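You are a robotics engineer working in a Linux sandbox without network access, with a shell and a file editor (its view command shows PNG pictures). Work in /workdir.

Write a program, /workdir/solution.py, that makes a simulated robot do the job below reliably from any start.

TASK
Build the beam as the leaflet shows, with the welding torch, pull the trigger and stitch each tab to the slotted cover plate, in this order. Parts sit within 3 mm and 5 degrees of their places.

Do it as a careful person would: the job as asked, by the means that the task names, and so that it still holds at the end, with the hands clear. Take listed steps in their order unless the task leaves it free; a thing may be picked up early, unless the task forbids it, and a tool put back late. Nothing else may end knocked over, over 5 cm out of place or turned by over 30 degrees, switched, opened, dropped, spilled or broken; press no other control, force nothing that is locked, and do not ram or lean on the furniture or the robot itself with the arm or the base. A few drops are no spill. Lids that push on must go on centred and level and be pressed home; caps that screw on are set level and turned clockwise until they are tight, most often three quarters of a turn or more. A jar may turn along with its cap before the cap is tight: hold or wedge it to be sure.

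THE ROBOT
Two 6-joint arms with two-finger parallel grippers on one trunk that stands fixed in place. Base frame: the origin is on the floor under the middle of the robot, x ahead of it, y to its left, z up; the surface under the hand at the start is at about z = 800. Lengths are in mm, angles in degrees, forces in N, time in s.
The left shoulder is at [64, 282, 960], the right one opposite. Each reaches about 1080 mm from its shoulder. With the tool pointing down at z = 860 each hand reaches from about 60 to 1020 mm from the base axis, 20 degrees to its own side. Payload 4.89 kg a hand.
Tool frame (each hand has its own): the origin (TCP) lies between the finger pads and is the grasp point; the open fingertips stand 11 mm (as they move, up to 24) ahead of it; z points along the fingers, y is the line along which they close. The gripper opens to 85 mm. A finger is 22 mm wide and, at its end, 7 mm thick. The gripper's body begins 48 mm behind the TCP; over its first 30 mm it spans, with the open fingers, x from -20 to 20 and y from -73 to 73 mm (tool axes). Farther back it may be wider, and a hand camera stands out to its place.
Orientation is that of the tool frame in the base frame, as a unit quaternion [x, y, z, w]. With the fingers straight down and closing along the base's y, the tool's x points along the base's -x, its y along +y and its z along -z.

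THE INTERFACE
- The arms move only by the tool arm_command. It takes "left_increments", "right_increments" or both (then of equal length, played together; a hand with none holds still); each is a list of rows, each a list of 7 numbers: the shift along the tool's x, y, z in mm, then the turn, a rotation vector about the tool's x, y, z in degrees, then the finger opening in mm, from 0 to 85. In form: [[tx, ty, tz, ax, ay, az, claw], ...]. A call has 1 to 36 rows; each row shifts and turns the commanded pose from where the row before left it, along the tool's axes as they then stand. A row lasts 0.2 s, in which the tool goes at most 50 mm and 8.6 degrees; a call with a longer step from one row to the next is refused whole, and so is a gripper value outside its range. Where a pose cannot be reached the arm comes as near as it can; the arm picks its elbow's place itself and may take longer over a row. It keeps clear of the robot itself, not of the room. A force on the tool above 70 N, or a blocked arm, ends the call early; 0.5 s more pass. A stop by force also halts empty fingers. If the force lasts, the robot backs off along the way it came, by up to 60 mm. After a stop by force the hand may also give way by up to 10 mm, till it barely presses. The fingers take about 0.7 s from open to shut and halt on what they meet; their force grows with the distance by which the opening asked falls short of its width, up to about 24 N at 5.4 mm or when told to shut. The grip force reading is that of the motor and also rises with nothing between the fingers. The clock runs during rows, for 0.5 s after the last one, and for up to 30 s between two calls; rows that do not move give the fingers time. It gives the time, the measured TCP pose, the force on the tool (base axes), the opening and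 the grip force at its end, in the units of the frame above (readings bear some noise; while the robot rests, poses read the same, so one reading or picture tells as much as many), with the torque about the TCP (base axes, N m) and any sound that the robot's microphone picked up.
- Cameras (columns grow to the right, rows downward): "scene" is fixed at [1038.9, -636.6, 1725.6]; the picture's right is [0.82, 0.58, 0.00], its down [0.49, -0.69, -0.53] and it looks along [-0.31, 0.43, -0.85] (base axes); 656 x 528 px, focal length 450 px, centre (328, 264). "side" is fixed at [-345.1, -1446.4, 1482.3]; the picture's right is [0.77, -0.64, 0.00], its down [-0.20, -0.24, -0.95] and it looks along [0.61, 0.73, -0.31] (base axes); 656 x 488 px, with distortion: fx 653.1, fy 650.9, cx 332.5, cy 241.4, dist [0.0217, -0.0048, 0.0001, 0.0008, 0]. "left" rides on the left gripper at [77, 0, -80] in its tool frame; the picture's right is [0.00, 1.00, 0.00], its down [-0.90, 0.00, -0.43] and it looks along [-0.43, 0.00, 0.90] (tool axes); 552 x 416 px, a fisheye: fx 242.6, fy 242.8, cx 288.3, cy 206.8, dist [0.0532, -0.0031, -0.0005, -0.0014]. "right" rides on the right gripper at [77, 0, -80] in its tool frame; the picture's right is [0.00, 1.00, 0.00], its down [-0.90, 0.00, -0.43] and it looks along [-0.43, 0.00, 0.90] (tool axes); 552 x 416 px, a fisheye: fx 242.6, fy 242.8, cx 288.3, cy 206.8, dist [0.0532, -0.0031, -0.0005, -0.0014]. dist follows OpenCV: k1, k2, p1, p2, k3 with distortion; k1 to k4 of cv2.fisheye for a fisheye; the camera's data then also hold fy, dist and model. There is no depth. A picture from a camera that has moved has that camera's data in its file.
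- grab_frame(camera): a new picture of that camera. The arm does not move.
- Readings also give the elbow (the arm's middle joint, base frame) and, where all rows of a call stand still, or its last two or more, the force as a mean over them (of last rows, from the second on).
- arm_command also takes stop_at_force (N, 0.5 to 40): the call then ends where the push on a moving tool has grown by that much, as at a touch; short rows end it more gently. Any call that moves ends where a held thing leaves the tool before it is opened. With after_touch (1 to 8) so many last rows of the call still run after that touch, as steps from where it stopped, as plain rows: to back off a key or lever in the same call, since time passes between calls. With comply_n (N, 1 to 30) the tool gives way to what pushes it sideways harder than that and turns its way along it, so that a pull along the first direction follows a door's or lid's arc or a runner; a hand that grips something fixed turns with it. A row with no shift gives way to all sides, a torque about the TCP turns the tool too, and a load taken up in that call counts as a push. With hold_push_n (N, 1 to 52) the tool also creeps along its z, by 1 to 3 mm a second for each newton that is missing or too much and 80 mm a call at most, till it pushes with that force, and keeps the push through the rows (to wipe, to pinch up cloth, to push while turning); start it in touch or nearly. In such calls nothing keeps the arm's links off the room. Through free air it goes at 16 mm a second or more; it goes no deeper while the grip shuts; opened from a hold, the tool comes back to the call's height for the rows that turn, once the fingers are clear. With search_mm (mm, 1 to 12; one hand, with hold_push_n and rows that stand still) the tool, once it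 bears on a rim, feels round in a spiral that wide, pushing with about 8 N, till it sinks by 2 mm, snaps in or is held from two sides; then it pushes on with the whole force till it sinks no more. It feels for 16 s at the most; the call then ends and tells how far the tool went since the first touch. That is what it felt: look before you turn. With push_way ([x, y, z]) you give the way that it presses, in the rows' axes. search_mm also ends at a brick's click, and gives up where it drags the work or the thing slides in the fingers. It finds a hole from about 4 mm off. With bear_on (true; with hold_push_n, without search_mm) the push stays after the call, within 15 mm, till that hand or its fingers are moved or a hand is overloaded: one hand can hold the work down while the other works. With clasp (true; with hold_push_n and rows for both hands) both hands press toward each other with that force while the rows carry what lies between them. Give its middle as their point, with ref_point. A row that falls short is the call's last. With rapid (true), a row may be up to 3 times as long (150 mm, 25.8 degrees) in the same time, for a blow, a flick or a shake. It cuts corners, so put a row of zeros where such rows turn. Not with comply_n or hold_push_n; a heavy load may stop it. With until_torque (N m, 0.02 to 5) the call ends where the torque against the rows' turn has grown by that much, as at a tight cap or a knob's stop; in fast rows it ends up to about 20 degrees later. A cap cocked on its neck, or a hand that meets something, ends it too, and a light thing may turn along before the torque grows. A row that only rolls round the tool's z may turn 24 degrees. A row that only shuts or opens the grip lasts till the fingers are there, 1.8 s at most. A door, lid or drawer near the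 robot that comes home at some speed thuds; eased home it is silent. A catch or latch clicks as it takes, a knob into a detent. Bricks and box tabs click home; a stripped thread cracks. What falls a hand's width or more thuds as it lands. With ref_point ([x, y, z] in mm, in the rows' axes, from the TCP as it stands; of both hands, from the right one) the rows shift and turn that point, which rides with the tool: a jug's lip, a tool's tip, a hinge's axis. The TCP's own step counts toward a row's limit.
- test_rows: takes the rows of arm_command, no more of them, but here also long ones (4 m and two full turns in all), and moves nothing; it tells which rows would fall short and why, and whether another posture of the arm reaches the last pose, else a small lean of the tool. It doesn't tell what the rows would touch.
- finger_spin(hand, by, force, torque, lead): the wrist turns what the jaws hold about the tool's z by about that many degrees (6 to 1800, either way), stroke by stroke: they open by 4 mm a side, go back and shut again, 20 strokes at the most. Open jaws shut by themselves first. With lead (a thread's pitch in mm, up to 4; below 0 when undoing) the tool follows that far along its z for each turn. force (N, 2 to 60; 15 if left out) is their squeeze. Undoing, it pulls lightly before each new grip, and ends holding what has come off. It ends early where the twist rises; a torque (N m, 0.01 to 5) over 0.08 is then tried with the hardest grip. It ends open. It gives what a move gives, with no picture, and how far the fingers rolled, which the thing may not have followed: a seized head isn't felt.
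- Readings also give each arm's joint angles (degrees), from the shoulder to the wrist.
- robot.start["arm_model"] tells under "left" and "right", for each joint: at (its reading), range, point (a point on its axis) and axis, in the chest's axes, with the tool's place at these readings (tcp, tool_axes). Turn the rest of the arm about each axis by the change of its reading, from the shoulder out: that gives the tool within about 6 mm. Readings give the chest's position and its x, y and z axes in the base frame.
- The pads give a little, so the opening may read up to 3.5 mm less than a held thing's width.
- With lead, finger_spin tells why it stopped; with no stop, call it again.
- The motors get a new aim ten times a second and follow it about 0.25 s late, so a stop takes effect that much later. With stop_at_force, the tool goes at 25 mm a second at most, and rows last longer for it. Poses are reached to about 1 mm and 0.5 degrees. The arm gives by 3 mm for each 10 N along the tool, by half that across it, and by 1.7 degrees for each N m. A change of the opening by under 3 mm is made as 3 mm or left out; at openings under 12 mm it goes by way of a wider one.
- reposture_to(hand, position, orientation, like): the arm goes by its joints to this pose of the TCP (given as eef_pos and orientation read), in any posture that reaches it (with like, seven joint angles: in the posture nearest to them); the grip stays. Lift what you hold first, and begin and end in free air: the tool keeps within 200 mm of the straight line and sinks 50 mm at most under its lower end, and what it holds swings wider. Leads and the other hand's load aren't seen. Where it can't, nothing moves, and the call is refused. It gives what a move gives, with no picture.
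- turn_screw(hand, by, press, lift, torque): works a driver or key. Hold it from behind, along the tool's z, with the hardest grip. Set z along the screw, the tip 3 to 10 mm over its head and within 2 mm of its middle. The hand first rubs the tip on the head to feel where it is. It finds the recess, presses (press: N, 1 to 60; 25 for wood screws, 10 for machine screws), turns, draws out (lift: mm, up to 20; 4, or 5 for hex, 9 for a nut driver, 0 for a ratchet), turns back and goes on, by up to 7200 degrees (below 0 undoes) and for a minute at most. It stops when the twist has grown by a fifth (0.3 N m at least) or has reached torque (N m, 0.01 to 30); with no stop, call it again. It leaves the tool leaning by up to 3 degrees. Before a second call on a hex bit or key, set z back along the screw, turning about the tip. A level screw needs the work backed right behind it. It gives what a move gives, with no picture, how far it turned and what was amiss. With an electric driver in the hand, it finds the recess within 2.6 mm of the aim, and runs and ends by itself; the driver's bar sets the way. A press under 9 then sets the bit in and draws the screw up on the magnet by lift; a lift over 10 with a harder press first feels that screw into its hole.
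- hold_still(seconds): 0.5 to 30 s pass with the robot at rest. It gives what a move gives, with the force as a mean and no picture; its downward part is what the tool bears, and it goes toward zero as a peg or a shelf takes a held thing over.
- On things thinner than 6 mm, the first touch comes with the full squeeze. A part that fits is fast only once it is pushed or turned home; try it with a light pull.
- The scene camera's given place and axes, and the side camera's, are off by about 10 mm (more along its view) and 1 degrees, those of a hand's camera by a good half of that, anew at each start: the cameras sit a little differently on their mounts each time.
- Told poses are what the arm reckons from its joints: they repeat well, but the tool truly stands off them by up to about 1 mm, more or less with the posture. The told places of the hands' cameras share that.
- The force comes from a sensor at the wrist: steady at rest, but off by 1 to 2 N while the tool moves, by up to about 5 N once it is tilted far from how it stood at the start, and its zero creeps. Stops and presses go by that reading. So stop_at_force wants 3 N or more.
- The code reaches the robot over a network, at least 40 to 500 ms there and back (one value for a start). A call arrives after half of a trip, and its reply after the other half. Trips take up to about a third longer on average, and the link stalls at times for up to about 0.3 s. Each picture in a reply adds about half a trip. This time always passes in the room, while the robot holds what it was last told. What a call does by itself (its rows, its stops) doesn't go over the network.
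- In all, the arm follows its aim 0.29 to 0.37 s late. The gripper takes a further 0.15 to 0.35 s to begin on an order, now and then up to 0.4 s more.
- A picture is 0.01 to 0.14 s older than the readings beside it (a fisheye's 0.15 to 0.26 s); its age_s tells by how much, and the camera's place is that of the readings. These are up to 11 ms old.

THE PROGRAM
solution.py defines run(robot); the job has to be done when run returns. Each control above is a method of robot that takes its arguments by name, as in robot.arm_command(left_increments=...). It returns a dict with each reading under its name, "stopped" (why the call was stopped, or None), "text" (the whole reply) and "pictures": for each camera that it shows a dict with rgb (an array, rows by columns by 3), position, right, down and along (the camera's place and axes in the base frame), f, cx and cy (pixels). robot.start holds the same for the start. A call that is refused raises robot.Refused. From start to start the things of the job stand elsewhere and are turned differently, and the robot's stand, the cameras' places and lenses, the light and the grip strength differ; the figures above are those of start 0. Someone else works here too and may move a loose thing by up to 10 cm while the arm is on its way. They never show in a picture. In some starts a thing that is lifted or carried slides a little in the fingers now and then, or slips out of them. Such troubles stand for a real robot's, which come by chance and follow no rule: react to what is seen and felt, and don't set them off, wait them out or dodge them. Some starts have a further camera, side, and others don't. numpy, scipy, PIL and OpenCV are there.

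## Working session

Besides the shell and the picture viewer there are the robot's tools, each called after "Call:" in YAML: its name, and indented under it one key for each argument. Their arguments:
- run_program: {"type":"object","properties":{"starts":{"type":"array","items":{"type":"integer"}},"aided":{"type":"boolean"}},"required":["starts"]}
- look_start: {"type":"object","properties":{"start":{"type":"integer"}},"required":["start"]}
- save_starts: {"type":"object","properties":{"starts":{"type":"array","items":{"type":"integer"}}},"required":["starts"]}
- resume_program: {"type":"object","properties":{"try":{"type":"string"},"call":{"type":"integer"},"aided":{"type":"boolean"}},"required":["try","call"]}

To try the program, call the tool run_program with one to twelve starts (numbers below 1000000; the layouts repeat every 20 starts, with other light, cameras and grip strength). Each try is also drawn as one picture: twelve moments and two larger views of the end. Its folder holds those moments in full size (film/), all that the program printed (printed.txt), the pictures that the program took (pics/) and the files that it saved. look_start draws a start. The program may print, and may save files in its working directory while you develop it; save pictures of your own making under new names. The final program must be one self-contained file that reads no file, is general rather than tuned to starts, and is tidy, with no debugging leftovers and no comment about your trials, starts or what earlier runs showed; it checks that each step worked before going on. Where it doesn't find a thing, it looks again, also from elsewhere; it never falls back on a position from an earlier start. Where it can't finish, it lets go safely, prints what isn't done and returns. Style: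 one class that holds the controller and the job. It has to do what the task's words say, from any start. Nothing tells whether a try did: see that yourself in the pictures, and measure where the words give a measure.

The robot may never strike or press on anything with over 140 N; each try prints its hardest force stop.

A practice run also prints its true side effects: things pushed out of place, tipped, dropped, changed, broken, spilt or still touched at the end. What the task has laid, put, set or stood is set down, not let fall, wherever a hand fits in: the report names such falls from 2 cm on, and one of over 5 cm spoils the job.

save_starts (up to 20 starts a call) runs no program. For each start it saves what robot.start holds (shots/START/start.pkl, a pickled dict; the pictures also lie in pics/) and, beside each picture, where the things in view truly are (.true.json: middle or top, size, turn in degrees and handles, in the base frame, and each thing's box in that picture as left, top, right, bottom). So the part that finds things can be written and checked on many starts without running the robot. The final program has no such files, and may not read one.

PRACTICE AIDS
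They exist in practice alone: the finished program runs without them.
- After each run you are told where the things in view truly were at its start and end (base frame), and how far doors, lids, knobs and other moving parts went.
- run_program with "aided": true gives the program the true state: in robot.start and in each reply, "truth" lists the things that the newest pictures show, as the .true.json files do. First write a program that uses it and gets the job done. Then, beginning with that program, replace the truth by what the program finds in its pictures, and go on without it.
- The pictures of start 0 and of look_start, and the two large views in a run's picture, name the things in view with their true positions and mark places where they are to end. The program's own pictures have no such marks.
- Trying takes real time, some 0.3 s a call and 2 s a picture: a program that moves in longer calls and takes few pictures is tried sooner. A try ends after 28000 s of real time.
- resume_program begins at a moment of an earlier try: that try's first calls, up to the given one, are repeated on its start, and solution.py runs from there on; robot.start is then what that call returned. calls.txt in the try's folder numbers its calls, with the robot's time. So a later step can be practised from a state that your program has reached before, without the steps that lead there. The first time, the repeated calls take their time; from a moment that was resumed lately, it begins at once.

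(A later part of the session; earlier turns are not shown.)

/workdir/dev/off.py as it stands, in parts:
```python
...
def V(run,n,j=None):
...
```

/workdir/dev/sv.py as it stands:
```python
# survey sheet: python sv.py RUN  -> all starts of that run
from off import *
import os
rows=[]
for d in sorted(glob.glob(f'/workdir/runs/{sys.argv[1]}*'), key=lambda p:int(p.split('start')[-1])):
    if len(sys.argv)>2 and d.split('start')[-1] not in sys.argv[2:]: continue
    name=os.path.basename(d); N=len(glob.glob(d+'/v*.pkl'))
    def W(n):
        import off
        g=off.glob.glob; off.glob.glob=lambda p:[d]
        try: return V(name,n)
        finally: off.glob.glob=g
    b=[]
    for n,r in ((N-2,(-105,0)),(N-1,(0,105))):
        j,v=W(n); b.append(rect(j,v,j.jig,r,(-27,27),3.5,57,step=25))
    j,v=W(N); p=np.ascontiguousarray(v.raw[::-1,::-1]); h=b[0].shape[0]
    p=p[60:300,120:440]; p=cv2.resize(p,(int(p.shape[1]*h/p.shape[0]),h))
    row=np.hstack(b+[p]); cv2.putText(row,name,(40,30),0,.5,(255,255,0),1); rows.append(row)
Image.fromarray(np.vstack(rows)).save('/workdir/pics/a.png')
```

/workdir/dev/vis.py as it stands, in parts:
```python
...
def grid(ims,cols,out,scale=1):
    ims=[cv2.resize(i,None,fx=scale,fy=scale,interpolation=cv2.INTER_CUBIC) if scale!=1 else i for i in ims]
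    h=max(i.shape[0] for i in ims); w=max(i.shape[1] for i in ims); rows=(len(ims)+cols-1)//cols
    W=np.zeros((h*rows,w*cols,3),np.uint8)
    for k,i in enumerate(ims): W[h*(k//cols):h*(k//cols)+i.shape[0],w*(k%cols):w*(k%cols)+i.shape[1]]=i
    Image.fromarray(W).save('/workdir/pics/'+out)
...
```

Call:
run_program:
  starts: [31,32,33,34,35,36,37,38]

```text
start 31: the program ran to its end; ended at 753 s after 337 calls; force stops 0; side effects: none; picture: runs/064_start31/film.png
truly, at the start (base frame, mm): long notched rail middle [665.0, 297.0, 829.0], turned 0.0 degrees; long notched rail middle [665.0, 257.0, 829.0], turned 0.0 degrees; short cross rib middle [584.0, 187.0, 831.0], turned -90.0 degrees; short cross rib middle [638.0, 187.0, 831.0], turned -90.0 degrees; short cross rib middle [692.0, 187.0, 831.0], turned -90.0 degrees; short cross rib middle [746.0, 187.0, 831.0], turned -90.0 degrees; slotted cover plate middle [665.0, 91.0, 827.0], turned 0.0 degrees; welding torch middle [795.0, -241.0, 814.0], turned -144.0 degrees; trigger mode dial middle [780.0, 495.0, 1068.0], turned to 0.0 degrees (shut 0.0, open 70.0); beam parts board middle [665.0, 185.0, 812.0], turned -90.0 degrees; welding magnet middle [605.0, 376.0, 808.0], turned 10.0 degrees; steel test coupon middle [600.0, -285.0, 803.0], turned -86.0 degrees; beam jig middle [635.0, -85.0, 813.0], turned -90.0 degrees; gas test button middle [783.0, 562.0, 985.0], slid to -0.0 (shut 0.0, open 4.0); magnetic earth clamp middle [595.0, 515.0, 831.0], turned -90.0 degrees; current dial middle [780.0, 615.0, 1068.0], turned to 100.0 degrees (shut 0.0, open 200.0)
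truly, at the end (base frame, mm): long notched rail middle [615.0, -85.0, 832.0], turned -90.0 degrees; long notched rail middle [655.0, -85.0, 832.0], turned -90.0 degrees; short cross rib middle [635.0, -160.0, 834.0], turned 0.0 degrees; short cross rib middle [635.0, -110.0, 834.0], turned 0.0 degrees; short cross rib middle [634.0, -60.0, 834.0], turned 0.0 degrees; short cross rib middle [635.0, -11.0, 834.0], turned 0.0 degrees; slotted cover plate middle [635.0, -86.0, 854.0], turned -90.0 degrees; welding torch middle [792.0, -241.0, 814.0], turned -143.0 degrees; beam jig middle [635.0, -85.0, 813.0], turned -90.0 degrees; gas nozzle middle [766.0, -67.0, 813.0], turned -143.0 degrees; beam parts board middle [665.0, 185.0, 812.0], turned -90.0 degrees; steel test coupon middle [600.0, -285.0, 803.0], turned -86.0 degrees; steel test coupon middle [747.0, -308.0, 803.0], turned -112.0 degrees; leaflet middle [915.0, 160.0, 933.0], turned -90.0 degrees; wire brush middle [595.0, -550.0, 820.0], turned 93.0 degrees; torch trigger middle [809.0, -317.0, 815.0], slid to -0.0 (shut 0.0, open 4.0)
truly, parts that move: trigger mode dial turns from 0 (shut) to 70 (open) degrees: 0 at the start, 0 to 0 on the way, 0 at the end; gas test button slides from 0 (shut) to 4 (open) mm: -0 at the start, -0 to -0 on the way, -0 at the end; current dial turns from 0 (shut) to 200 (open) degrees: 100 at the start, 100 to 100 on the way, 100 at the end; torch trigger slides from 0 (shut) to 4 (open) mm: -0 at the start, -0 to 4 on the way, -0 at the end
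The beam is built, each tab is stitched and the torch is back in its place.

start 32: the program ran to its end; ended at 665 s after 325 calls; force stops 0; side effects: none; picture: runs/064_start32/film.png
truly, at the start (base frame, mm): long notched rail middle [715.0, 397.0, 829.0], turned 0.0 degrees; long notched rail middle [715.0, 357.0, 829.0], turned 0.0 degrees; short cross rib middle [634.0, 287.0, 831.0], turned -90.0 degrees; short cross rib middle [688.0, 287.0, 831.0], turned -90.0 degrees; short cross rib middle [742.0, 287.0, 831.0], turned -90.0 degrees; short cross rib middle [796.0, 287.0, 831.0], turned -90.0 degrees; slotted cover plate middle [715.0, 191.0, 827.0], turned 0.0 degrees; welding torch middle [845.0, -141.0, 814.0], turned -144.0 degrees; trigger mode dial middle [830.0, 595.0, 1068.0], turned to 0.0 degrees (shut 0.0, open 70.0); magnetic earth clamp middle [645.0, 615.0, 831.0], turned -90.0 degrees; welding magnet middle [655.0, 476.0, 808.0], turned 10.0 degrees; gas test button middle [833.0, 662.0, 985.0], slid to -0.0 (shut 0.0, open 4.0); current dial middle [830.0, 715.0, 1068.0], turned to 100.0 degrees (shut 0.0, open 200.0); steel test coupon middle [650.0, -185.0, 803.0], turned -86.0 degrees; beam jig middle [685.0, 15.0, 813.0], turned -90.0 degrees; earth plug middle [808.0, 720.0, 875.0], turned -90.0 degrees
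truly, at the end (base frame, mm): long notched rail middle [665.0, 14.0, 832.0], turned -90.0 degrees; long notched rail middle [705.0, 14.0, 832.0], turned -90.0 degrees; short cross rib middle [685.0, -61.0, 834.0], turned 0.0 degrees; short cross rib middle [685.0, -11.0, 834.0], turned 0.0 degrees; short cross rib middle [686.0, 39.0, 834.0], turned 0.0 degrees; short cross rib middle [686.0, 89.0, 834.0], turned 0.0 degrees; slotted cover plate middle [686.0, 14.0, 854.0], turned -90.0 degrees; welding torch middle [842.0, -140.0, 814.0], turned -143.0 degrees; beam jig middle [685.0, 15.0, 813.0], turned -90.0 degrees; gas nozzle middle [816.0, 34.0, 813.0], turned -143.0 degrees; beam parts board middle [715.0, 285.0, 812.0], turned -90.0 degrees; steel test coupon middle [650.0, -185.0, 803.0], turned -86.0 degrees; steel test coupon middle [810.0, -208.0, 803.0], turned -114.0 degrees; leaflet middle [965.0, 260.0, 933.0], turned -90.0 degrees; torch trigger middle [859.0, -216.0, 815.0], slid to -0.0 (shut 0.0, open 4.0); wire brush middle [645.0, -450.0, 820.0], turned 93.0 degrees
truly, parts that move: trigger mode dial turns from 0 (shut) to 70 (open) degrees: 0 at the start, 0 to 0 on the way, 0 at the end; gas test button slides from 0 (shut) to 4 (open) mm: -0 at the start, -0 to -0 on the way, -0 at the end; current dial turns from 0 (shut) to 200 (open) degrees: 100 at the start, 100 to 100 on the way, 100 at the end; torch trigger slides from 0 (shut) to 4 (open) mm: -0 at the start, -0 to 4 on the way, -0 at the end; welder power switch turns from 0 (shut) to 90 (open) degrees: 90 at the start, 90 to 90 on the way, 90 at the end
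The beam is built, each tab is stitched and the torch is back in its place.

start 33: the program ran to its end; ended at 205 s after 105 calls; force stops 0; side effects: none; picture: runs/064_start33/film.png
truly, at the start (base frame, mm): long notched rail middle [612.0, 294.0, 829.0], turned -1.0 degrees; long notched rail middle [611.0, 254.0, 829.0], turned -1.0 degrees; short cross rib middle [529.0, 186.0, 831.0], turned -91.0 degrees; short cross rib middle [583.0, 185.0, 831.0], turned -91.0 degrees; short cross rib middle [637.0, 184.0, 831.0], turned -91.0 degrees; short cross rib middle [691.0, 182.0, 831.0], turned -91.0 degrees; slotted cover plate middle [608.0, 88.0, 827.0], turned -1.0 degrees; welding torch middle [745.0, -241.0, 814.0], turned -144.0 degrees; beam parts board middle [610.0, 182.0, 812.0], turned -91.0 degrees; trigger mode dial middle [730.0, 495.0, 1068.0], turned to 0.0 degrees (shut 0.0, open 70.0); welding magnet middle [555.0, 376.0, 808.0], turned 10.0 degrees; beam jig middle [585.0, -85.0, 813.0], turned -90.0 degrees; steel test coupon middle [550.0, -285.0, 803.0], turned -86.0 degrees; gas nozzle middle [720.0, -67.0, 813.0], turned -144.0 degrees; steel test coupon middle [653.0, -313.0, 803.0], turned -88.0 degrees; leaflet middle [865.0, 160.0, 933.0], turned -90.0 degrees
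truly, at the end (base frame, mm): long notched rail middle [565.0, -86.0, 832.0], turned -90.0 degrees; long notched rail middle [605.0, -86.0, 832.0], turned -90.0 degrees; short cross rib middle [532.0, 186.0, 831.0], turned -91.0 degrees; short cross rib middle [583.0, 185.0, 831.0], turned -91.0 degrees; short cross rib middle [637.0, 184.0, 831.0], turned -91.0 degrees; short cross rib middle [691.0, 182.0, 831.0], turned -91.0 degrees; slotted cover plate middle [608.0, 88.0, 827.0], turned -1.0 degrees; welding torch middle [745.0, -241.0, 814.0], turned -144.0 degrees; beam jig middle [585.0, -85.0, 813.0], turned -90.0 degrees; gas nozzle middle [720.0, -67.0, 813.0], turned -144.0 degrees; beam parts board middle [610.0, 182.0, 812.0], turned -91.0 degrees; steel test coupon middle [550.0, -285.0, 803.0], turned -86.0 degrees; steel test coupon middle [653.0, -313.0, 803.0], turned -88.0 degrees; wire brush middle [545.0, -550.0, 820.0], turned 93.0 degrees; leaflet middle [865.0, 160.0, 933.0], turned -90.0 degrees; torch trigger middle [761.0, -318.0, 815.0], slid to -0.0 (shut 0.0, open 4.0)
truly, parts that move: trigger mode dial turns from 0 (shut) to 70 (open) degrees: 0 at the start, 0 to 0 on the way, 0 at the end; torch trigger slides from 0 (shut) to 4 (open) mm: -0 at the start, -0 to -0 on the way, -0 at the end; gas test button slides from 0 (shut) to 4 (open) mm: -0 at the start, -0 to -0 on the way, -0 at the end; current dial turns from 0 (shut) to 200 (open) degrees: 100 at the start, 100 to 100 on the way, 100 at the end
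Stopped because a rib is not to be found. Not done: a rib is not in the beam; a rib is not in the beam; a rib is not in the beam; a rib is not in the beam; a cover plate is not in the beam; 4 tabs are not stitched.

start 34: the program ran to its end; ended at 325 s after 160 calls; force stops 0; side effects: none; picture: runs/064_start34/film.png
truly, at the start (base frame, mm): long notched rail middle [665.0, 247.0, 829.0], turned 0.0 degrees; long notched rail middle [665.0, 207.0, 829.0], turned 0.0 degrees; short cross rib middle [584.0, 137.0, 831.0], turned -90.0 degrees; short cross rib middle [638.0, 137.0, 831.0], turned -90.0 degrees; short cross rib middle [692.0, 137.0, 831.0], turned -90.0 degrees; short cross rib middle [746.0, 137.0, 831.0], turned -90.0 degrees; slotted cover plate middle [665.0, 41.0, 827.0], turned 0.0 degrees; welding torch middle [795.0, -291.0, 814.0], turned -144.0 degrees; steel test coupon middle [600.0, -335.0, 803.0], turned -86.0 degrees; beam parts board middle [665.0, 135.0, 812.0], turned -90.0 degrees; beam jig middle [635.0, -135.0, 813.0], turned -90.0 degrees; welding magnet middle [605.0, 326.0, 808.0], turned 10.0 degrees; trigger mode dial middle [780.0, 445.0, 1068.0], turned to 0.0 degrees (shut 0.0, open 70.0); steel test coupon middle [686.0, -356.0, 803.0], turned -82.0 degrees; gas nozzle middle [770.0, -117.0, 813.0], turned -144.0 degrees; magnetic earth clamp middle [595.0, 465.0, 831.0], turned -90.0 degrees
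truly, at the end (base frame, mm): long notched rail middle [616.0, -137.0, 832.0], turned -90.0 degrees; long notched rail middle [655.0, -138.0, 832.0], turned -90.0 degrees; short cross rib middle [636.0, -212.0, 834.0], turned 0.0 degrees; short cross rib middle [662.0, 126.0, 821.0], turned -84.0 degrees; short cross rib middle [692.0, 137.0, 831.0], turned -90.0 degrees; short cross rib middle [746.0, 137.0, 831.0], turned -90.0 degrees; slotted cover plate middle [665.0, 41.0, 827.0], turned 0.0 degrees; welding torch middle [795.0, -291.0, 814.0], turned -144.0 degrees; beam jig middle [635.0, -137.0, 813.0], turned -90.0 degrees; gas nozzle middle [770.0, -117.0, 813.0], turned -144.0 degrees; beam parts board middle [665.0, 135.0, 812.0], turned -90.0 degrees; steel test coupon middle [600.0, -335.0, 803.0], turned -86.0 degrees; steel test coupon middle [686.0, -356.0, 803.0], turned -82.0 degrees; leaflet middle [910.0, 110.0, 933.0], turned -90.0 degrees; torch trigger middle [811.0, -368.0, 815.0], slid to -0.0 (shut 0.0, open 4.0); wire brush middle [595.0, -600.0, 820.0], turned 93.0 degrees
truly, parts that move: trigger mode dial turns from 0 (shut) to 70 (open) degrees: 0 at the start, 0 to 0 on the way, 0 at the end; gas test button slides from 0 (shut) to 4 (open) mm: -0 at the start, -0 to -0 on the way, -0 at the end; torch trigger slides from 0 (shut) to 4 (open) mm: -0 at the start, -0 to -0 on the way, -0 at the end; current dial turns from 0 (shut) to 200 (open) degrees: 100 at the start, 100 to 100 on the way, 100 at the end; welder power switch turns from 0 (shut) to 90 (open) degrees: 90 at the start, 90 to 90 on the way, 90 at the end
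Stopped because a rib is not to be found. Not done: a rib is not in the beam; a rib is not in the beam; a rib is not in the beam; a cover plate is not in the beam; 4 tabs are not stitched.

start 35: the program ran to its end; ended at 648 s after 342 calls; force stops 0; side effects: none; picture: runs/064_start35/film.png
truly, at the start (base frame, mm): long notched rail middle [765.0, 247.0, 829.0], turned 0.0 degrees; long notched rail middle [765.0, 207.0, 829.0], turned 0.0 degrees; short cross rib middle [684.0, 137.0, 831.0], turned -90.0 degrees; short cross rib middle [738.0, 137.0, 831.0], turned -90.0 degrees; short cross rib middle [792.0, 137.0, 831.0], turned -90.0 degrees; short cross rib middle [846.0, 137.0, 831.0], turned -90.0 degrees; slotted cover plate middle [765.0, 41.0, 827.0], turned 0.0 degrees; welding torch middle [895.0, -291.0, 814.0], turned -144.0 degrees; steel test coupon middle [700.0, -335.0, 803.0], turned -86.0 degrees; welding magnet middle [705.0, 326.0, 808.0], turned 10.0 degrees; beam parts board middle [765.0, 135.0, 812.0], turned -90.0 degrees; beam jig middle [735.0, -135.0, 813.0], turned -90.0 degrees; steel test coupon middle [850.0, -356.0, 803.0], turned -109.0 degrees; trigger mode dial middle [880.0, 445.0, 1068.0], turned to 0.0 degrees (shut 0.0, open 70.0); magnetic earth clamp middle [695.0, 465.0, 831.0], turned -90.0 degrees; torch trigger middle [911.0, -368.0, 815.0], slid to -0.0 (shut 0.0, open 4.0)
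truly, at the end (base frame, mm): long notched rail middle [715.0, -135.0, 832.0], turned -90.0 degrees; long notched rail middle [755.0, -135.0, 832.0], turned -90.0 degrees; short cross rib middle [735.0, -210.0, 834.0], turned 0.0 degrees; short cross rib middle [735.0, -160.0, 834.0], turned 0.0 degrees; short cross rib middle [735.0, -110.0, 834.0], turned 0.0 degrees; short cross rib middle [736.0, -60.0, 834.0], turned 0.0 degrees; slotted cover plate middle [735.0, -135.0, 854.0], turned -90.0 degrees; welding torch middle [890.0, -291.0, 814.0], turned -143.0 degrees; beam jig middle [735.0, -135.0, 813.0], turned -90.0 degrees; gas nozzle middle [863.0, -117.0, 813.0], turned -143.0 degrees; beam parts board middle [765.0, 135.0, 812.0], turned -90.0 degrees; steel test coupon middle [700.0, -335.0, 803.0], turned -86.0 degrees; steel test coupon middle [859.0, -358.0, 803.0], turned -118.0 degrees; leaflet middle [1015.0, 110.0, 933.0], turned -90.0 degrees; torch trigger middle [908.0, -367.0, 815.0], slid to -0.0 (shut 0.0, open 4.0); flat steel plate middle [1021.0, -308.0, 803.0], turned -79.0 degrees
truly, parts that move: trigger mode dial turns from 0 (shut) to 70 (open) degrees: 0 at the start, 0 to 0 on the way, 0 at the end; torch trigger slides from 0 (shut) to 4 (open) mm: -0 at the start, -0 to 4 on the way, -0 at the end; gas test button slides from 0 (shut) to 4 (open) mm: -0 at the start, -0 to -0 on the way, -0 at the end; welder power switch turns from 0 (shut) to 90 (open) degrees: 90 at the start, 90 to 90 on the way, 90 at the end; current dial turns from 0 (shut) to 200 (open) degrees: 100 at the start, 100 to 100 on the way, 100 at the end
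The beam is built, each tab is stitched and the torch is back in its place.

start 36: the program ran to its end; ended at 649 s after 334 calls; force stops 0; side effects: none; picture: runs/064_start36/film.png
truly, at the start (base frame, mm): long notched rail middle [665.0, 347.0, 829.0], turned 0.0 degrees; long notched rail middle [665.0, 307.0, 829.0], turned 0.0 degrees; short cross rib middle [584.0, 237.0, 831.0], turned -90.0 degrees; short cross rib middle [638.0, 237.0, 831.0], turned -90.0 degrees; short cross rib middle [692.0, 237.0, 831.0], turned -90.0 degrees; short cross rib middle [746.0, 237.0, 831.0], turned -90.0 degrees; slotted cover plate middle [665.0, 141.0, 827.0], turned 0.0 degrees; welding torch middle [795.0, -191.0, 814.0], turned -144.0 degrees; steel test coupon middle [600.0, -235.0, 803.0], turned -86.0 degrees; steel test coupon middle [724.0, -254.0, 803.0], turned -100.0 degrees; trigger mode dial middle [780.0, 545.0, 1068.0], turned to 0.0 degrees (shut 0.0, open 70.0); torch trigger middle [811.0, -268.0, 815.0], slid to -0.0 (shut 0.0, open 4.0); beam jig middle [635.0, -35.0, 813.0], turned -90.0 degrees; gas nozzle middle [770.0, -17.0, 813.0], turned -144.0 degrees; pliers middle [682.0, -462.0, 808.0], turned -82.0 degrees; wire brush middle [595.0, -500.0, 820.0], turned 93.0 degrees
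truly, at the end (base frame, mm): long notched rail middle [615.0, -36.0, 832.0], turned -90.0 degrees; long notched rail middle [655.0, -36.0, 832.0], turned -90.0 degrees; short cross rib middle [636.0, -110.0, 834.0], turned 0.0 degrees; short cross rib middle [635.0, -61.0, 834.0], turned 0.0 degrees; short cross rib middle [636.0, -11.0, 834.0], turned 0.0 degrees; short cross rib middle [636.0, 39.0, 834.0], turned 0.0 degrees; slotted cover plate middle [635.0, -35.0, 854.0], turned -90.0 degrees; welding torch middle [793.0, -190.0, 814.0], turned -144.0 degrees; beam jig middle [635.0, -35.0, 813.0], turned -90.0 degrees; gas nozzle middle [768.0, -16.0, 813.0], turned -144.0 degrees; beam parts board middle [665.0, 235.0, 812.0], turned -90.0 degrees; steel test coupon middle [600.0, -235.0, 803.0], turned -86.0 degrees; steel test coupon middle [724.0, -254.0, 803.0], turned -100.0 degrees; wire brush middle [595.0, -500.0, 820.0], turned 93.0 degrees; leaflet middle [915.0, 210.0, 933.0], turned -90.0 degrees; torch trigger middle [810.0, -267.0, 815.0], slid to -0.0 (shut 0.0, open 4.0)
truly, parts that move: trigger mode dial turns from 0 (shut) to 70 (open) degrees: 0 at the start, 0 to 0 on the way, 0 at the end; torch trigger slides from 0 (shut) to 4 (open) mm: -0 at the start, -0 to 4.1 on the way, -0 at the end; current dial turns from 0 (shut) to 200 (open) degrees: 100 at the start, 100 to 100 on the way, 100 at the end
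The beam is built, each tab is stitched and the torch is back in its place.

start 37: the program ran to its end; ended at 671 s after 334 calls; force stops 0; side effects: none; picture: runs/064_start37/film.png
truly, at the start (base frame, mm): long notched rail middle [615.0, 347.0, 829.0], turned 0.0 degrees; long notched rail middle [615.0, 307.0, 829.0], turned 0.0 degrees; short cross rib middle [534.0, 237.0, 831.0], turned -90.0 degrees; short cross rib middle [588.0, 237.0, 831.0], turned -90.0 degrees; short cross rib middle [642.0, 237.0, 831.0], turned -90.0 degrees; short cross rib middle [696.0, 237.0, 831.0], turned -90.0 degrees; slotted cover plate middle [615.0, 141.0, 827.0], turned 0.0 degrees; welding torch middle [745.0, -191.0, 814.0], turned -144.0 degrees; trigger mode dial middle [730.0, 545.0, 1068.0], turned to 0.0 degrees (shut 0.0, open 70.0); steel test coupon middle [550.0, -235.0, 803.0], turned -86.0 degrees; welding magnet middle [555.0, 426.0, 808.0], turned 10.0 degrees; beam parts board middle [615.0, 235.0, 812.0], turned -90.0 degrees; beam jig middle [585.0, -35.0, 813.0], turned -90.0 degrees; gas test button middle [733.0, 612.0, 985.0], slid to -0.0 (shut 0.0, open 4.0); steel test coupon middle [646.0, -255.0, 803.0], turned -71.0 degrees; current dial middle [730.0, 665.0, 1068.0], turned to 100.0 degrees (shut 0.0, open 200.0)
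truly, at the end (base frame, mm): long notched rail middle [565.0, -35.0, 832.0], turned -90.0 degrees; long notched rail middle [605.0, -36.0, 832.0], turned -90.0 degrees; short cross rib middle [585.0, -110.0, 834.0], turned 1.0 degrees; short cross rib middle [584.0, -60.0, 834.0], turned 0.0 degrees; short cross rib middle [584.0, -10.0, 834.0], turned 0.0 degrees; short cross rib middle [585.0, 39.0, 834.0], turned 0.0 degrees; slotted cover plate middle [585.0, -36.0, 854.0], turned -90.0 degrees; welding torch middle [743.0, -192.0, 814.0], turned -144.0 degrees; beam jig middle [585.0, -35.0, 813.0], turned -90.0 degrees; gas nozzle middle [718.0, -18.0, 813.0], turned -144.0 degrees; beam parts board middle [615.0, 235.0, 812.0], turned -90.0 degrees; steel test coupon middle [550.0, -235.0, 803.0], turned -86.0 degrees; wire brush middle [545.0, -500.0, 820.0], turned 93.0 degrees; steel test coupon middle [646.0, -255.0, 803.0], turned -71.0 degrees; leaflet middle [865.0, 210.0, 933.0], turned -90.0 degrees; torch trigger middle [760.0, -268.0, 815.0], slid to -0.0 (shut 0.0, open 4.0)
truly, parts that move: trigger mode dial turns from 0 (shut) to 70 (open) degrees: 0 at the start, 0 to 0 on the way, 0 at the end; gas test button slides from 0 (shut) to 4 (open) mm: -0 at the start, -0 to -0 on the way, -0 at the end; current dial turns from 0 (shut) to 200 (open) degrees: 100 at the start, 100 to 100 on the way, 100 at the end; torch trigger slides from 0 (shut) to 4 (open) mm: -0 at the start, -0 to 4 on the way, -0 at the end
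The beam is built, each tab is stitched and the torch is back in its place.

start 38: the program ran to its end; ended at 793 s after 343 calls; force stops 0; side effects: none; picture: runs/064_start38/film.png
truly, at the start (base frame, mm): long notched rail middle [615.0, 247.0, 829.0], turned 0.0 degrees; long notched rail middle [615.0, 207.0, 829.0], turned 0.0 degrees; short cross rib middle [534.0, 137.0, 831.0], turned -90.0 degrees; short cross rib middle [588.0, 137.0, 831.0], turned -90.0 degrees; short cross rib middle [642.0, 137.0, 831.0], turned -90.0 degrees; short cross rib middle [696.0, 137.0, 831.0], turned -90.0 degrees; slotted cover plate middle [615.0, 41.0, 827.0], turned 0.0 degrees; welding torch middle [745.0, -291.0, 814.0], turned -144.0 degrees; trigger mode dial middle [730.0, 445.0, 1068.0], turned to 0.0 degrees (shut 0.0, open 70.0); welding magnet middle [555.0, 326.0, 808.0], turned 10.0 degrees; steel test coupon middle [652.0, -342.0, 803.0], turned -89.0 degrees; beam jig middle [585.0, -135.0, 813.0], turned -90.0 degrees; steel test coupon middle [550.0, -335.0, 803.0], turned -86.0 degrees; gas nozzle middle [720.0, -117.0, 813.0], turned -144.0 degrees; torch trigger middle [761.0, -368.0, 815.0], slid to -0.0 (shut 0.0, open 4.0); magnetic earth clamp middle [545.0, 465.0, 831.0], turned -90.0 degrees
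truly, at the end (base frame, mm): long notched rail middle [565.0, -135.0, 832.0], turned -90.0 degrees; long notched rail middle [605.0, -135.0, 832.0], turned -90.0 degrees; short cross rib middle [585.0, -210.0, 834.0], turned 0.0 degrees; short cross rib middle [585.0, -160.0, 834.0], turned 1.0 degrees; short cross rib middle [585.0, -110.0, 834.0], turned 0.0 degrees; short cross rib middle [586.0, -60.0, 834.0], turned 0.0 degrees; slotted cover plate middle [585.0, -135.0, 854.0], turned -90.0 degrees; welding torch middle [744.0, -291.0, 814.0], turned -144.0 degrees; beam jig middle [585.0, -135.0, 813.0], turned -90.0 degrees; gas nozzle middle [719.0, -117.0, 813.0], turned -144.0 degrees; beam parts board middle [615.0, 135.0, 812.0], turned -90.0 degrees; steel test coupon middle [550.0, -335.0, 803.0], turned -86.0 degrees; steel test coupon middle [652.0, -342.0, 803.0], turned -89.0 degrees; leaflet middle [865.0, 110.0, 933.0], turned -90.0 degrees; wire brush middle [545.0, -600.0, 820.0], turned 93.0 degrees; torch trigger middle [760.0, -368.0, 815.0], slid to -0.0 (shut 0.0, open 4.0)
truly, parts that move: trigger mode dial turns from 0 (shut) to 70 (open) degrees: 0 at the start, 0 to 0 on the way, 0 at the end; torch trigger slides from 0 (shut) to 4 (open) mm: -0 at the start, -0 to 4 on the way, -0 at the end; welder power switch turns from 0 (shut) to 90 (open) degrees: 90 at the start, 90 to 90 on the way, 90 at the end; gas test button slides from 0 (shut) to 4 (open) mm: -0 at the start, -0 to -0 on the way, -0 at the end; current dial turns from 0 (shut) to 200 (open) degrees: 100 at the start, 100 to 100 on the way, 100 at the end
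The beam is built, each tab is stitched and the torch is back in its place.
```

```bash
cd /workdir/dev; python sv.py 064 31 32 35 36 37 38; for s in 33 34; do echo == $s; tail -16 ../runs/064_start$s/log.txt | cut -c1-140; done
```

```text
== 33
139s refresh jig [ 0.14 -0.24  0.04] 0.76
149s insert (0, 0) 0.1 [-0.08  0.28 -0.11 -0.19  0.3  -0.02] [0.3, -0.2, -2.1]
154s pic 22 left seated look_beside look_from
154s refresh jig [-0.05  0.12  0.06] 0.82
154s seated [-0.34 -0.21  0.94  0.11 -0.15  0.03] 0.74
158s pic 23 left locate look_beside look_from
158s refresh board [0.18 0.18 0.08] 0.82
158s locate rib [ 0.2   0.07  0.   -0.01  0.   -0.06] 0.82
175s MOVE stopped in row 4 (left hand): the held thing left the tool; the commanded pose is now the measured one [] ['fit_part', 'pick', 'ri
179s pic 24 left locate look_beside look_from
179s refresh board [-0.27 -0.31  0.09] 0.74
179s locate rib [ 1.25 -0.6  -0.    0.01  0.    0.05] 0.38
190s KEEP end
194s pic 25 left survey look_at look_from
196s pic 26 left survey look_at look_from
201s pic 27 left <module> run survey
== 34
266s SYNC left [ 0.46 -0.55 -1.88  0.34  0.46  0.27] [ 0.56 -0.65 -1.78  0.34  0.46  0.27]
266s pic 27 left seated look_beside look_from
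266s refresh jig [0.09 0.19 0.06] 0.86
266s seated [ 0.12  0.15  1.14 -0.07 -0.14  0.02] 0.9
271s pic 28 left locate look_beside look_from
271s refresh board [ 0.   -0.17  0.02] 0.87
271s locate rib [ 0.    0.17  0.01  0.01  0.01 -0.19] 0.86
291s MOVE stopped in row 4 (left hand): the held thing left the tool; the commanded pose is now the measured one [] ['insert', 'line_up', 'l
291s pic 29 left insert line_up look_from
297s pic 30 left locate look_beside look_from
297s refresh board [ 0.27 -0.03  0.  ] 0.75
297s locate rib [ 0.14  0.51 -0.01 -0.03 -0.    0.  ] 0.25
308s KEEP end
313s pic 31 left survey look_at look_from
316s pic 32 left survey look_at look_from
321s pic 33 left <module> run survey
```

View /workdir/pics/a.png

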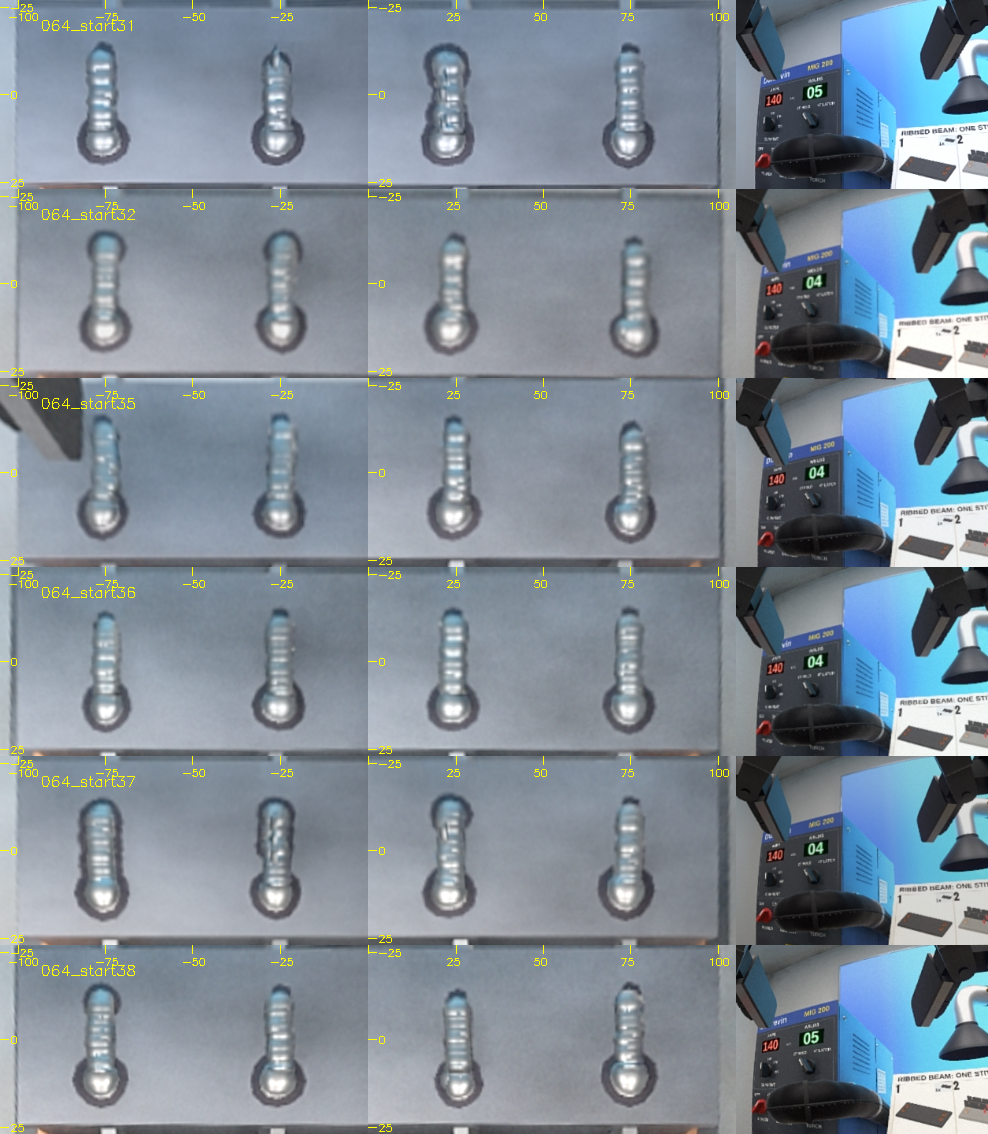

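```bash
cd /workdir/dev; for s in 31 38; do echo == $s; grep -E "covered|steepen|wire" ../runs/064_start$s/log.txt | sed -n '6,30p' | cut -c1-100; done; grep -h "covered.*True" ../runs/064*/log.txt | cut -d' ' -f3- ; python - <<'E'
from off import *
ims=[]
for r,n in (('064_start33',24),('064_start34',29),('064_start34',30)):
    j,v=V(r,n); ims.append(cv2.resize(v.raw[60:380,100:480],None,fx=1.2,fy=1.2))
grid(ims,3,'a.png')
E
```

```text
== 31
540s wire [ 0.45 -0.3  -0.05 -2.22 -7.11  0.07] 0.93 elev 38.86 [-10.0, 5.2, 7.7] [11.7, -4.5, -16.6
540s wire [ 0.44 -0.29 -0.15 -2.22 -7.27  0.06] 0.91 elev 38.71 [-10.0, 5.2, 7.7] [11.7, -4.5, -16.6
547s wire [ 0.44 -0.33  0.07 -2.22 -6.97  0.05] 0.93 elev 39.0 [-10.3, 5.7, 7.7] [11.7, -3.7, -15.9]
547s covered 75.0 False [0.09 0.09 0.12 0.2 ] [1.01 1.13 1.26 1.34] 0.91
561s wire [ 0.53 -0.41  0.53 -2.23 -6.96  0.24] 0.98 elev 39.22 [-9.7, 5.3, 7.6] [11.7, -3.6, -15.7]
561s covered 75.0 True [0.54 0.6  0.63 0.82] [1.23 1.55 1.64 2.58] 0.84
567s wire [ 0.51 -0.39  0.44 -2.23 -7.08  0.15] 0.97 elev 39.03 [-11.3, 5.5, 7.1] [12.8, -3.4, -14.3
567s covered 25.0 False [0.03 0.04 0.06 0.12] [1.14 1.2  1.3  1.34] 0.81
582s wire [ 0.43 -0.36  0.24 -2.22 -7.68  0.08] 0.96 elev 38.3 [-9.9, 5.6, 7.0] [12.4, -3.8, -15.1] 
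582s covered 25.0 True [0.32 0.44 0.51 0.69] [1.01 1.33 1.67 2.49] 0.9
596s wire [ 0.48 -0.38  0.51 -2.22 -7.6   0.09] 0.96 elev 38.48 [-10.4, 6.4, 6.4] [12.4, -4.2, -14.3
596s covered 25.0 True [0.34 0.55 0.72 0.9 ] [1.38 1.64 2.   2.42] 0.86
602s wire [ 0.47 -0.33  0.44 -2.23 -7.64  0.12] 0.94 elev 38.39 [-11.2, 6.2, 7.1] [13.6, -3.4, -15.1
602s covered -25.0 False [0.01 0.01 0.02 0.06] [1.11 1.23 1.35 1.4 ] 0.88
617s wire [ 0.57 -0.31  0.86 -2.23 -7.3   0.16] 0.93 elev 38.89 [-10.9, 6.6, 5.9] [13.8, -4.8, -14.6
617s covered -25.0 True [0.52 0.68 0.86 0.99] [1.32 1.46 1.87 2.37] 0.83
623s wire [ 0.57 -0.3   0.73 -2.24 -7.42  0.28] 0.91 elev 38.62 [-10.9, 6.2, 6.8] [13.7, -2.4, -15.2
623s covered -75.0 False [0.03 0.04 0.17 0.21] [1.08 1.16 1.21 1.26] 0.88
638s wire [ 0.58 -0.32  0.9  -2.23 -7.42  0.2 ] 0.89 elev 38.62 [-11.4, 5.6, 6.0] [13.5, -3.2, -15.4
638s covered -75.0 True [0.59 0.62 0.71 0.8 ] [1.2  1.26 1.82 2.  ] 0.86
656s wire [ 0.84 -0.24  1.07 -2.17  1.55 -0.98] 0.95 elev -12.42 [-0.1, 0.2, -5.4] [0.7, -0.5, 0.5] 
667s wire [ 0.78 -0.18  0.93  1.36  1.33 -1.27] 0.95 elev -12.62 [-0.1, 0.0, -6.1] [-0.8, -0.5, -0.1
== 38
572s wire [ 0.69 -0.42 -0.73  1.16 -3.64  1.56] 0.93 elev 42.49 [-8.1, 6.2, 2.4] [10.6, -9.9, -16.4]
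572s wire [ 0.68 -0.45 -0.73  1.15 -3.67  1.6 ] 0.9 elev 42.46 [-8.1, 6.2, 2.4] [10.6, -9.9, -16.4] 
578s wire [ 0.69 -0.43 -0.81  1.16 -3.84  1.44] 0.93 elev 42.49 [-8.8, 6.7, 2.5] [11.0, -10.3, -14.7
578s covered 75.0 False [0.07 0.08 0.16 0.26] [0.74 1.02 1.22 1.38] 0.76
593s wire [ 0.7  -0.45 -0.61  1.17 -4.02  1.27] 0.97 elev 42.32 [-7.6, 5.8, 2.1] [10.1, -9.5, -15.2]
593s covered 75.0 True [0.49 0.52 0.71 0.85] [1.26 1.3  1.71 2.54] 0.74
600s wire [ 0.73 -0.41 -0.34  1.16 -3.5   1.34] 0.94 elev 42.71 [-8.9, 6.7, 1.9] [11.0, -10.4, -14.3
600s covered 25.0 False [0.03 0.06 0.08 0.14] [0.91 1.18 1.33 1.42] 0.82
615s wire [ 0.85 -0.4  -0.01  1.18 -5.44  1.6 ] 0.93 elev 40.85 [-8.8, 7.1, 1.8] [11.9, -9.7, -14.9]
618s wire [ 0.84 -0.4  -0.02  1.17 -5.5   1.69] 0.96 elev 40.81 [-9.3, 6.0, 2.2] [11.5, -8.9, -14.8]
618s covered 25.0 True [0.57 0.62 0.72 0.84] [1.16 1.29 1.85 2.3 ] 0.78
624s wire [ 0.89 -0.4   0.18  1.17 -5.38  1.76] 0.96 elev 40.78 [-9.8, 6.9, 1.2] [12.1, -9.3, -14.0]
624s covered -25.0 False [0.04 0.06 0.07 0.13] [1.14 1.21 1.32 1.4 ] 0.81
639s wire [ 0.91 -0.39  0.54  1.18 -5.84  1.66] 0.97 elev 40.46 [-9.6, 6.1, 2.1] [12.6, -8.6, -14.8]
639s covered -25.0 True [0.49 0.58 0.73 0.87] [1.22 1.4  1.69 2.42] 0.68
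645s wire [ 0.97 -0.41  0.44  1.17 -5.96  1.86] 0.92 elev 40.1 [-10.1, 6.3, 1.6] [12.3, -7.7, -14.3]
645s covered -75.0 False [0.08 0.1  0.12 0.15] [1.13 1.18 1.24 1.34] 0.75
660s wire [ 0.99 -0.4   0.96  1.17 -5.88  1.85] 0.96 elev 40.29 [-9.7, 6.6, 1.5] [12.5, -8.3, -14.7]
660s covered -75.0 True [0.35 0.39 0.6  0.7 ] [1.13 1.2  1.76 2.1 ] 0.72
675s wire [ 1.06 -0.4   1.4   1.17 -5.75  1.77] 0.94 elev 40.42 [-9.3, 6.6, 1.4] [12.8, -7.6, -13.7]
675s covered -75.0 True [0.44 0.51 0.58 0.75] [1.13 1.29 1.71 2.12] 0.71
695s wire [ 0.92 -0.39  1.25  1.31 -0.07 -2.82] 0.96 elev -13.9 [-0.6, -0.3, -3.7] [0.0, -0.4, 1.0] 
706s wire [ 0.92 -0.41  1.22 -0.25  0.04 -2.93] 0.96 elev -13.84 [-0.6, -0.5, -3.5] [0.6, -0.5, 1.9]
75.0 True [0.54 0.6  0.63 0.82] [1.23 1.55 1.64 2.58] 0.84
25.0 True [0.32 0.44 0.51 0.69] [1.01 1.33 1.67 2.49] 0.9
25.0 True [0.34 0.55 0.72 0.9 ] [1.38 1.64 2.   2.42] 0.86
-25.0 True [0.52 0.68 0.86 0.99] [1.32 1.46 1.87 2.37] 0.83
-75.0 True [0.59 0.62 0.71 0.8 ] [1.2  1.26 1.82 2.  ] 0.86
75.0 True [0.43 0.52 0.67 0.81] [1.26 1.34 1.92 2.31] 0.93
25.0 True [0.55 0.62 0.75 1.02] [1.43 1.53 1.92 2.39] 0.96
-25.0 True [0.73 0.76 0.84 0.93] [1.29 1.66 1.82 2.19] 0.97
-75.0 True [0.63 0.69 0.75 0.8 ] [1.19 1.39 1.63 1.89] 0.94
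75.0 True [0.52 0.66 0.75 0.84] [1.12 1.24 1.74 2.54] 1.0
25.0 True [0.65 0.72 0.85 0.94] [1.23 1.47 1.85 2.35] 0.98
-25.0 True [0.7  0.72 0.84 0.95] [1.35 1.44 1.79 2.46] 0.98
-75.0 True [0.63 0.67 0.72 0.77] [1.31 1.35 1.64 2.08] 0.89
75.0 True [0.49 0.59 0.67 0.86] [1.19 1.29 1.81 2.17] 0.75
25.0 True [0.61 0.65 0.77 0.9 ] [1.11 1.31 1.84 2.39] 0.8
-25.0 True [0.62 0.71 0.81 0.9 ] [1.27 1.56 1.83 2.31] 0.77
-75.0 True [0.6  0.65 0.69 0.77] [1.15 1.21 1.64 1.97] 0.74
75.0 True [0.47 0.55 0.82 0.94] [1.22 1.32 1.94 2.45] 0.88
25.0 True [0.62 0.67 0.77 1.  ] [1.27 1.41 1.69 2.55] 0.95
-25.0 True [0.52 0.59 0.7  0.93] [1.3  1.39 1.65 2.41] 0.92
-75.0 True [0.69 0.73 0.85 1.03] [1.28 1.5  1.65 2.17] 0.9
75.0 True [0.49 0.52 0.71 0.85] [1.26 1.3  1.71 2.54] 0.74
25.0 True [0.57 0.62 0.72 0.84] [1.16 1.29 1.85 2.3 ] 0.78
-25.0 True [0.49 0.58 0.73 0.87] [1.22 1.4  1.69 2.42] 0.68
-75.0 True [0.35 0.39 0.6  0.7 ] [1.13 1.2  1.76 2.1 ] 0.72
-75.0 True [0.44 0.51 0.58 0.75] [1.13 1.29 1.71 2.12] 0.71
```

View /workdir/pics/a.png

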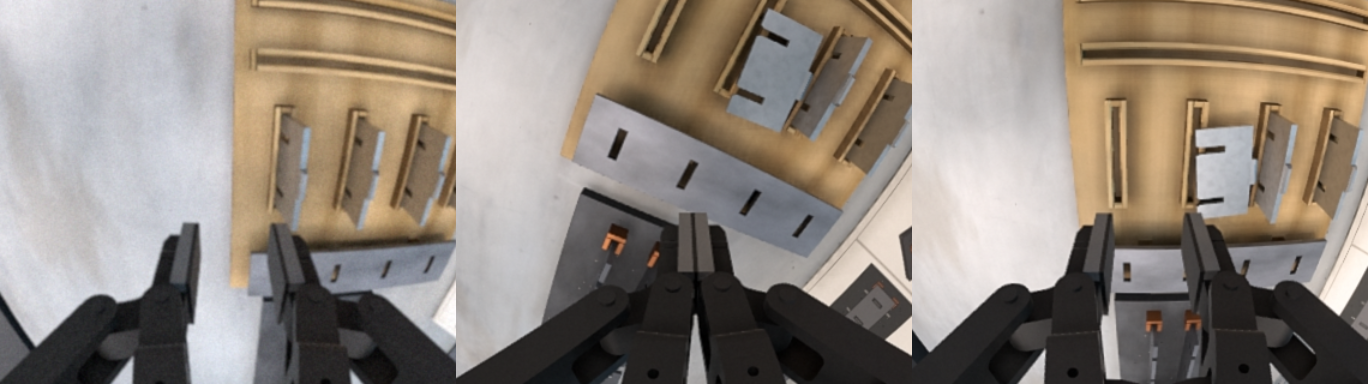

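```bash
cd /workdir; grep -l "left the tool" runs/*/log.txt runs/*/printed.txt 2>/dev/null; for f in $(grep -l "left the tool" runs/*/log.txt runs/*/printed.txt 2>/dev/null); do echo == $f; grep -B3 "left the tool" $f | grep -E "locate [rc]|left the tool|refresh torch" | cut -c1-200 | sed 's/; the commanded pose is now the measured one//'; done; cat runs/064_start34/calls.txt | awk '$2>270 && $2<298' | tr '\n' ';'; echo; cat runs/064_start33/calls.txt | awk '$2>157 && $2<180' | tr '\n' ';'; ls runs/064_start34
```

```text
runs/048_start15/log.txt
runs/051_start15/log.txt
runs/054_start15/log.txt
runs/064_start33/log.txt
runs/064_start34/log.txt
runs/003_start0/printed.txt
runs/007_start0/printed.txt
runs/008_start0/printed.txt
runs/013_start0/printed.txt
runs/014_start0/printed.txt
runs/015_start0/printed.txt
runs/016_start0/printed.txt
runs/018_start0/printed.txt
runs/020_start0/printed.txt
runs/025_start0/printed.txt
runs/027_start0/printed.txt
runs/030_start2/printed.txt
runs/030_start3/printed.txt
runs/030_start8/printed.txt
runs/055_start15/printed.txt
== runs/048_start15/log.txt
853s MOVE stopped in row 13 (right hand): the held thing left the tool ['heard: click, thud'] ['run', 'weld', 'stitch_tabs', 'carry']
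== runs/051_start15/log.txt
897s MOVE stopped in row 2 (left hand): the held thing left the tool [] ['hand_back', 'regrip', 'grip', 'go']
== runs/054_start15/log.txt
851s MOVE stopped in row 12 (right hand): the held thing left the tool [] ['run', 'weld', 'stitch_tabs', 'carry']
== runs/064_start33/log.txt
158s locate rib [ 0.2   0.07  0.   -0.01  0.   -0.06] 0.82
175s MOVE stopped in row 4 (left hand): the held thing left the tool [] ['fit_part', 'pick', 'rise', 'go']
== runs/064_start34/log.txt
271s locate rib [ 0.    0.17  0.01  0.01  0.01 -0.19] 0.86
291s MOVE stopped in row 4 (left hand): the held thing left the tool [] ['insert', 'line_up', 'look_from', 'go']
== runs/003_start0/printed.txt
STOP stopped in row 4 (right hand): the held thing left the tool
== runs/007_start0/printed.txt
STOP stopped in row 7 (right hand): the held thing left the tool
== runs/008_start0/printed.txt
STOP stopped in row 5 (right hand): the held thing left the tool
r80 15.7 [-1.7, 1.5, 0.2] Tq [ 0.03  0.27 -0.05]   torch [157. 147. -74.] rigger [ 80. 158. -84.][-0.15 -0.19 -0.97] ['heard: thud', 'stopped in row 5 (right hand): the held thing left the tool; the c
== runs/013_start0/printed.txt
STOP stopped in row 8 (right hand): the held thing left the tool
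== runs/014_start0/printed.txt
STOP stopped in row 7 (right hand): the held thing left the tool
pivoted ypr,el [ 0.8 -1.2 -6.3 -4.8] tip [654. -31. 830.] slip [  7. -54.  -3.] seen oro w 0.0 0.0 F [-0.6, 0.6, 1.6] [1.7, 0.5, 0.3] Tq [-0.01  0.   -0.05] trig -0.0 ['heard: thud', 'stopped in row 7
== runs/015_start0/printed.txt
STOP stopped in row 3 (right hand): the held thing left the tool
== runs/016_start0/printed.txt
STOP stopped in row 4 (right hand): the held thing left the tool
== runs/018_start0/printed.txt
STOP stopped in row 11 (right hand): the held thing left the tool
(-5, 18, 50, 900) [ 12.1 -20.2  14.2  -7.5] tip [ 585. -105.  988.] slip [ 34.5 -42.1  -5.5] w 0.0 21.3 Fr [ 1.  2. -1.] Fl [-3. -0. -4.] Tr [-0.31  0.13 -0.11] Tl [ 0.36 -0.06 -0.65] hold r [102.  25
== runs/020_start0/printed.txt
STOP stopped in row 3 (right hand): the held thing left the tool
== runs/025_start0/printed.txt
STOP stopped in row 15 (right hand): the held thing left the tool
(-20, 28, 38) [ 12.9 -11.1  61.3  22.2] tip [ 615. -217.  889.] slip [-26.7 -50.4  -7.6] w 15.1 16.0 Fr [ 0. -1.  1.] Fl [ 0.  4. -4.] Tr [-0.03 -0.04 -0.13] Tl [ 0.73 -0.64 -0.68] hold r [133. -86. 1
== runs/027_start0/printed.txt
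STOP stopped in row 8 (right hand): the held thing left the tool
(-8, 25, 30) [-2.  0. -0.  0.] tip [ 704. -100.  812.] slip [ 28.2 -25.9  -0.8] w 0.0 55.2 Fr [-0. -0.  4.] Fl [-0. -1.  1.] Tr [ 0.13 -0.46 -0.11] Tl [ 0.06 -0.01 -0.01] hold r [ -9.  90. 250.] l [33
== runs/030_start2/printed.txt
STOP stopped in row 4 (left hand): the held thing left the tool
2 lift in hand [-0.5  0.  54.2] tilt 0 w 0.0 19.3 [522.0, 134.0, 831.0] ['stopped in row 4 (left hand): the held thing left the tool']
== runs/030_start3/printed.txt
STOP stopped in row 4 (left hand): the held thing left the tool
0 lift in hand [ 1.2 -0.6 54.8] tilt 0 w 0.0 22.4 [614.0, 207.0, 829.0] ['stopped in row 4 (left hand): the held thing left the tool']
== runs/030_start8/printed.txt
STOP stopped in row 4 (left hand): the held thing left the tool
5 lift in hand [-0.4 -0.3 54.4] tilt 0 w 0.0 35.9 [696.0, 137.0, 831.0] ['stopped in row 4 (left hand): the held thing left the tool']
== runs/055_start15/printed.txt
Stitching was broken off: the torch could not be guided: stopped in row 9 (right hand): the held thing left the tool.
134 271.0 s arm_command;135 271.4 s grab_frame;136 273.7 s arm_command;137 275.4 s arm_command;138 277.0 s arm_command;139 278.7 s arm_command;140 280.4 s arm_command;141 283.1 s arm_command;142 285.9 s arm_command;143 287.6 s arm_command;144 289.5 s arm_command;145 291.3 s arm_command;146 291.7 s grab_frame;147 294.6 s arm_command;148 296.9 s arm_command;149 297.3 s grab_frame;
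81 157.9 s arm_command;82 158.3 s grab_frame;83 160.2 s arm_command;84 161.8 s arm_command;85 163.3 s arm_command;86 164.9 s arm_command;87 166.4 s arm_command;88 168.9 s arm_command;89 171.7 s arm_command;90 173.2 s arm_command;91 174.8 s arm_command;92 177.3 s arm_command;93 178.9 s arm_command;94 179.2 s grab_frame;calls.txt
end.pkl
film
film.png
log.txt
pics
printed.txt
solution.py
v001.pkl
v002.pkl
v003.pkl
v004.pkl
v005.pkl
v006.pkl
v007.pkl
v008.pkl
v009.pkl
v010.pkl
v011.pkl
v012.pkl
v013.pkl
v014.pkl
v015.pkl
v016.pkl
v017.pkl
v018.pkl
v019.pkl
v020.pkl
v021.pkl
v022.pkl
v023.pkl
v024.pkl
v025.pkl
v026.pkl
v027.pkl
v028.pkl
v029.pkl
v030.pkl
v031.pkl
v032.pkl
v033.pkl
```

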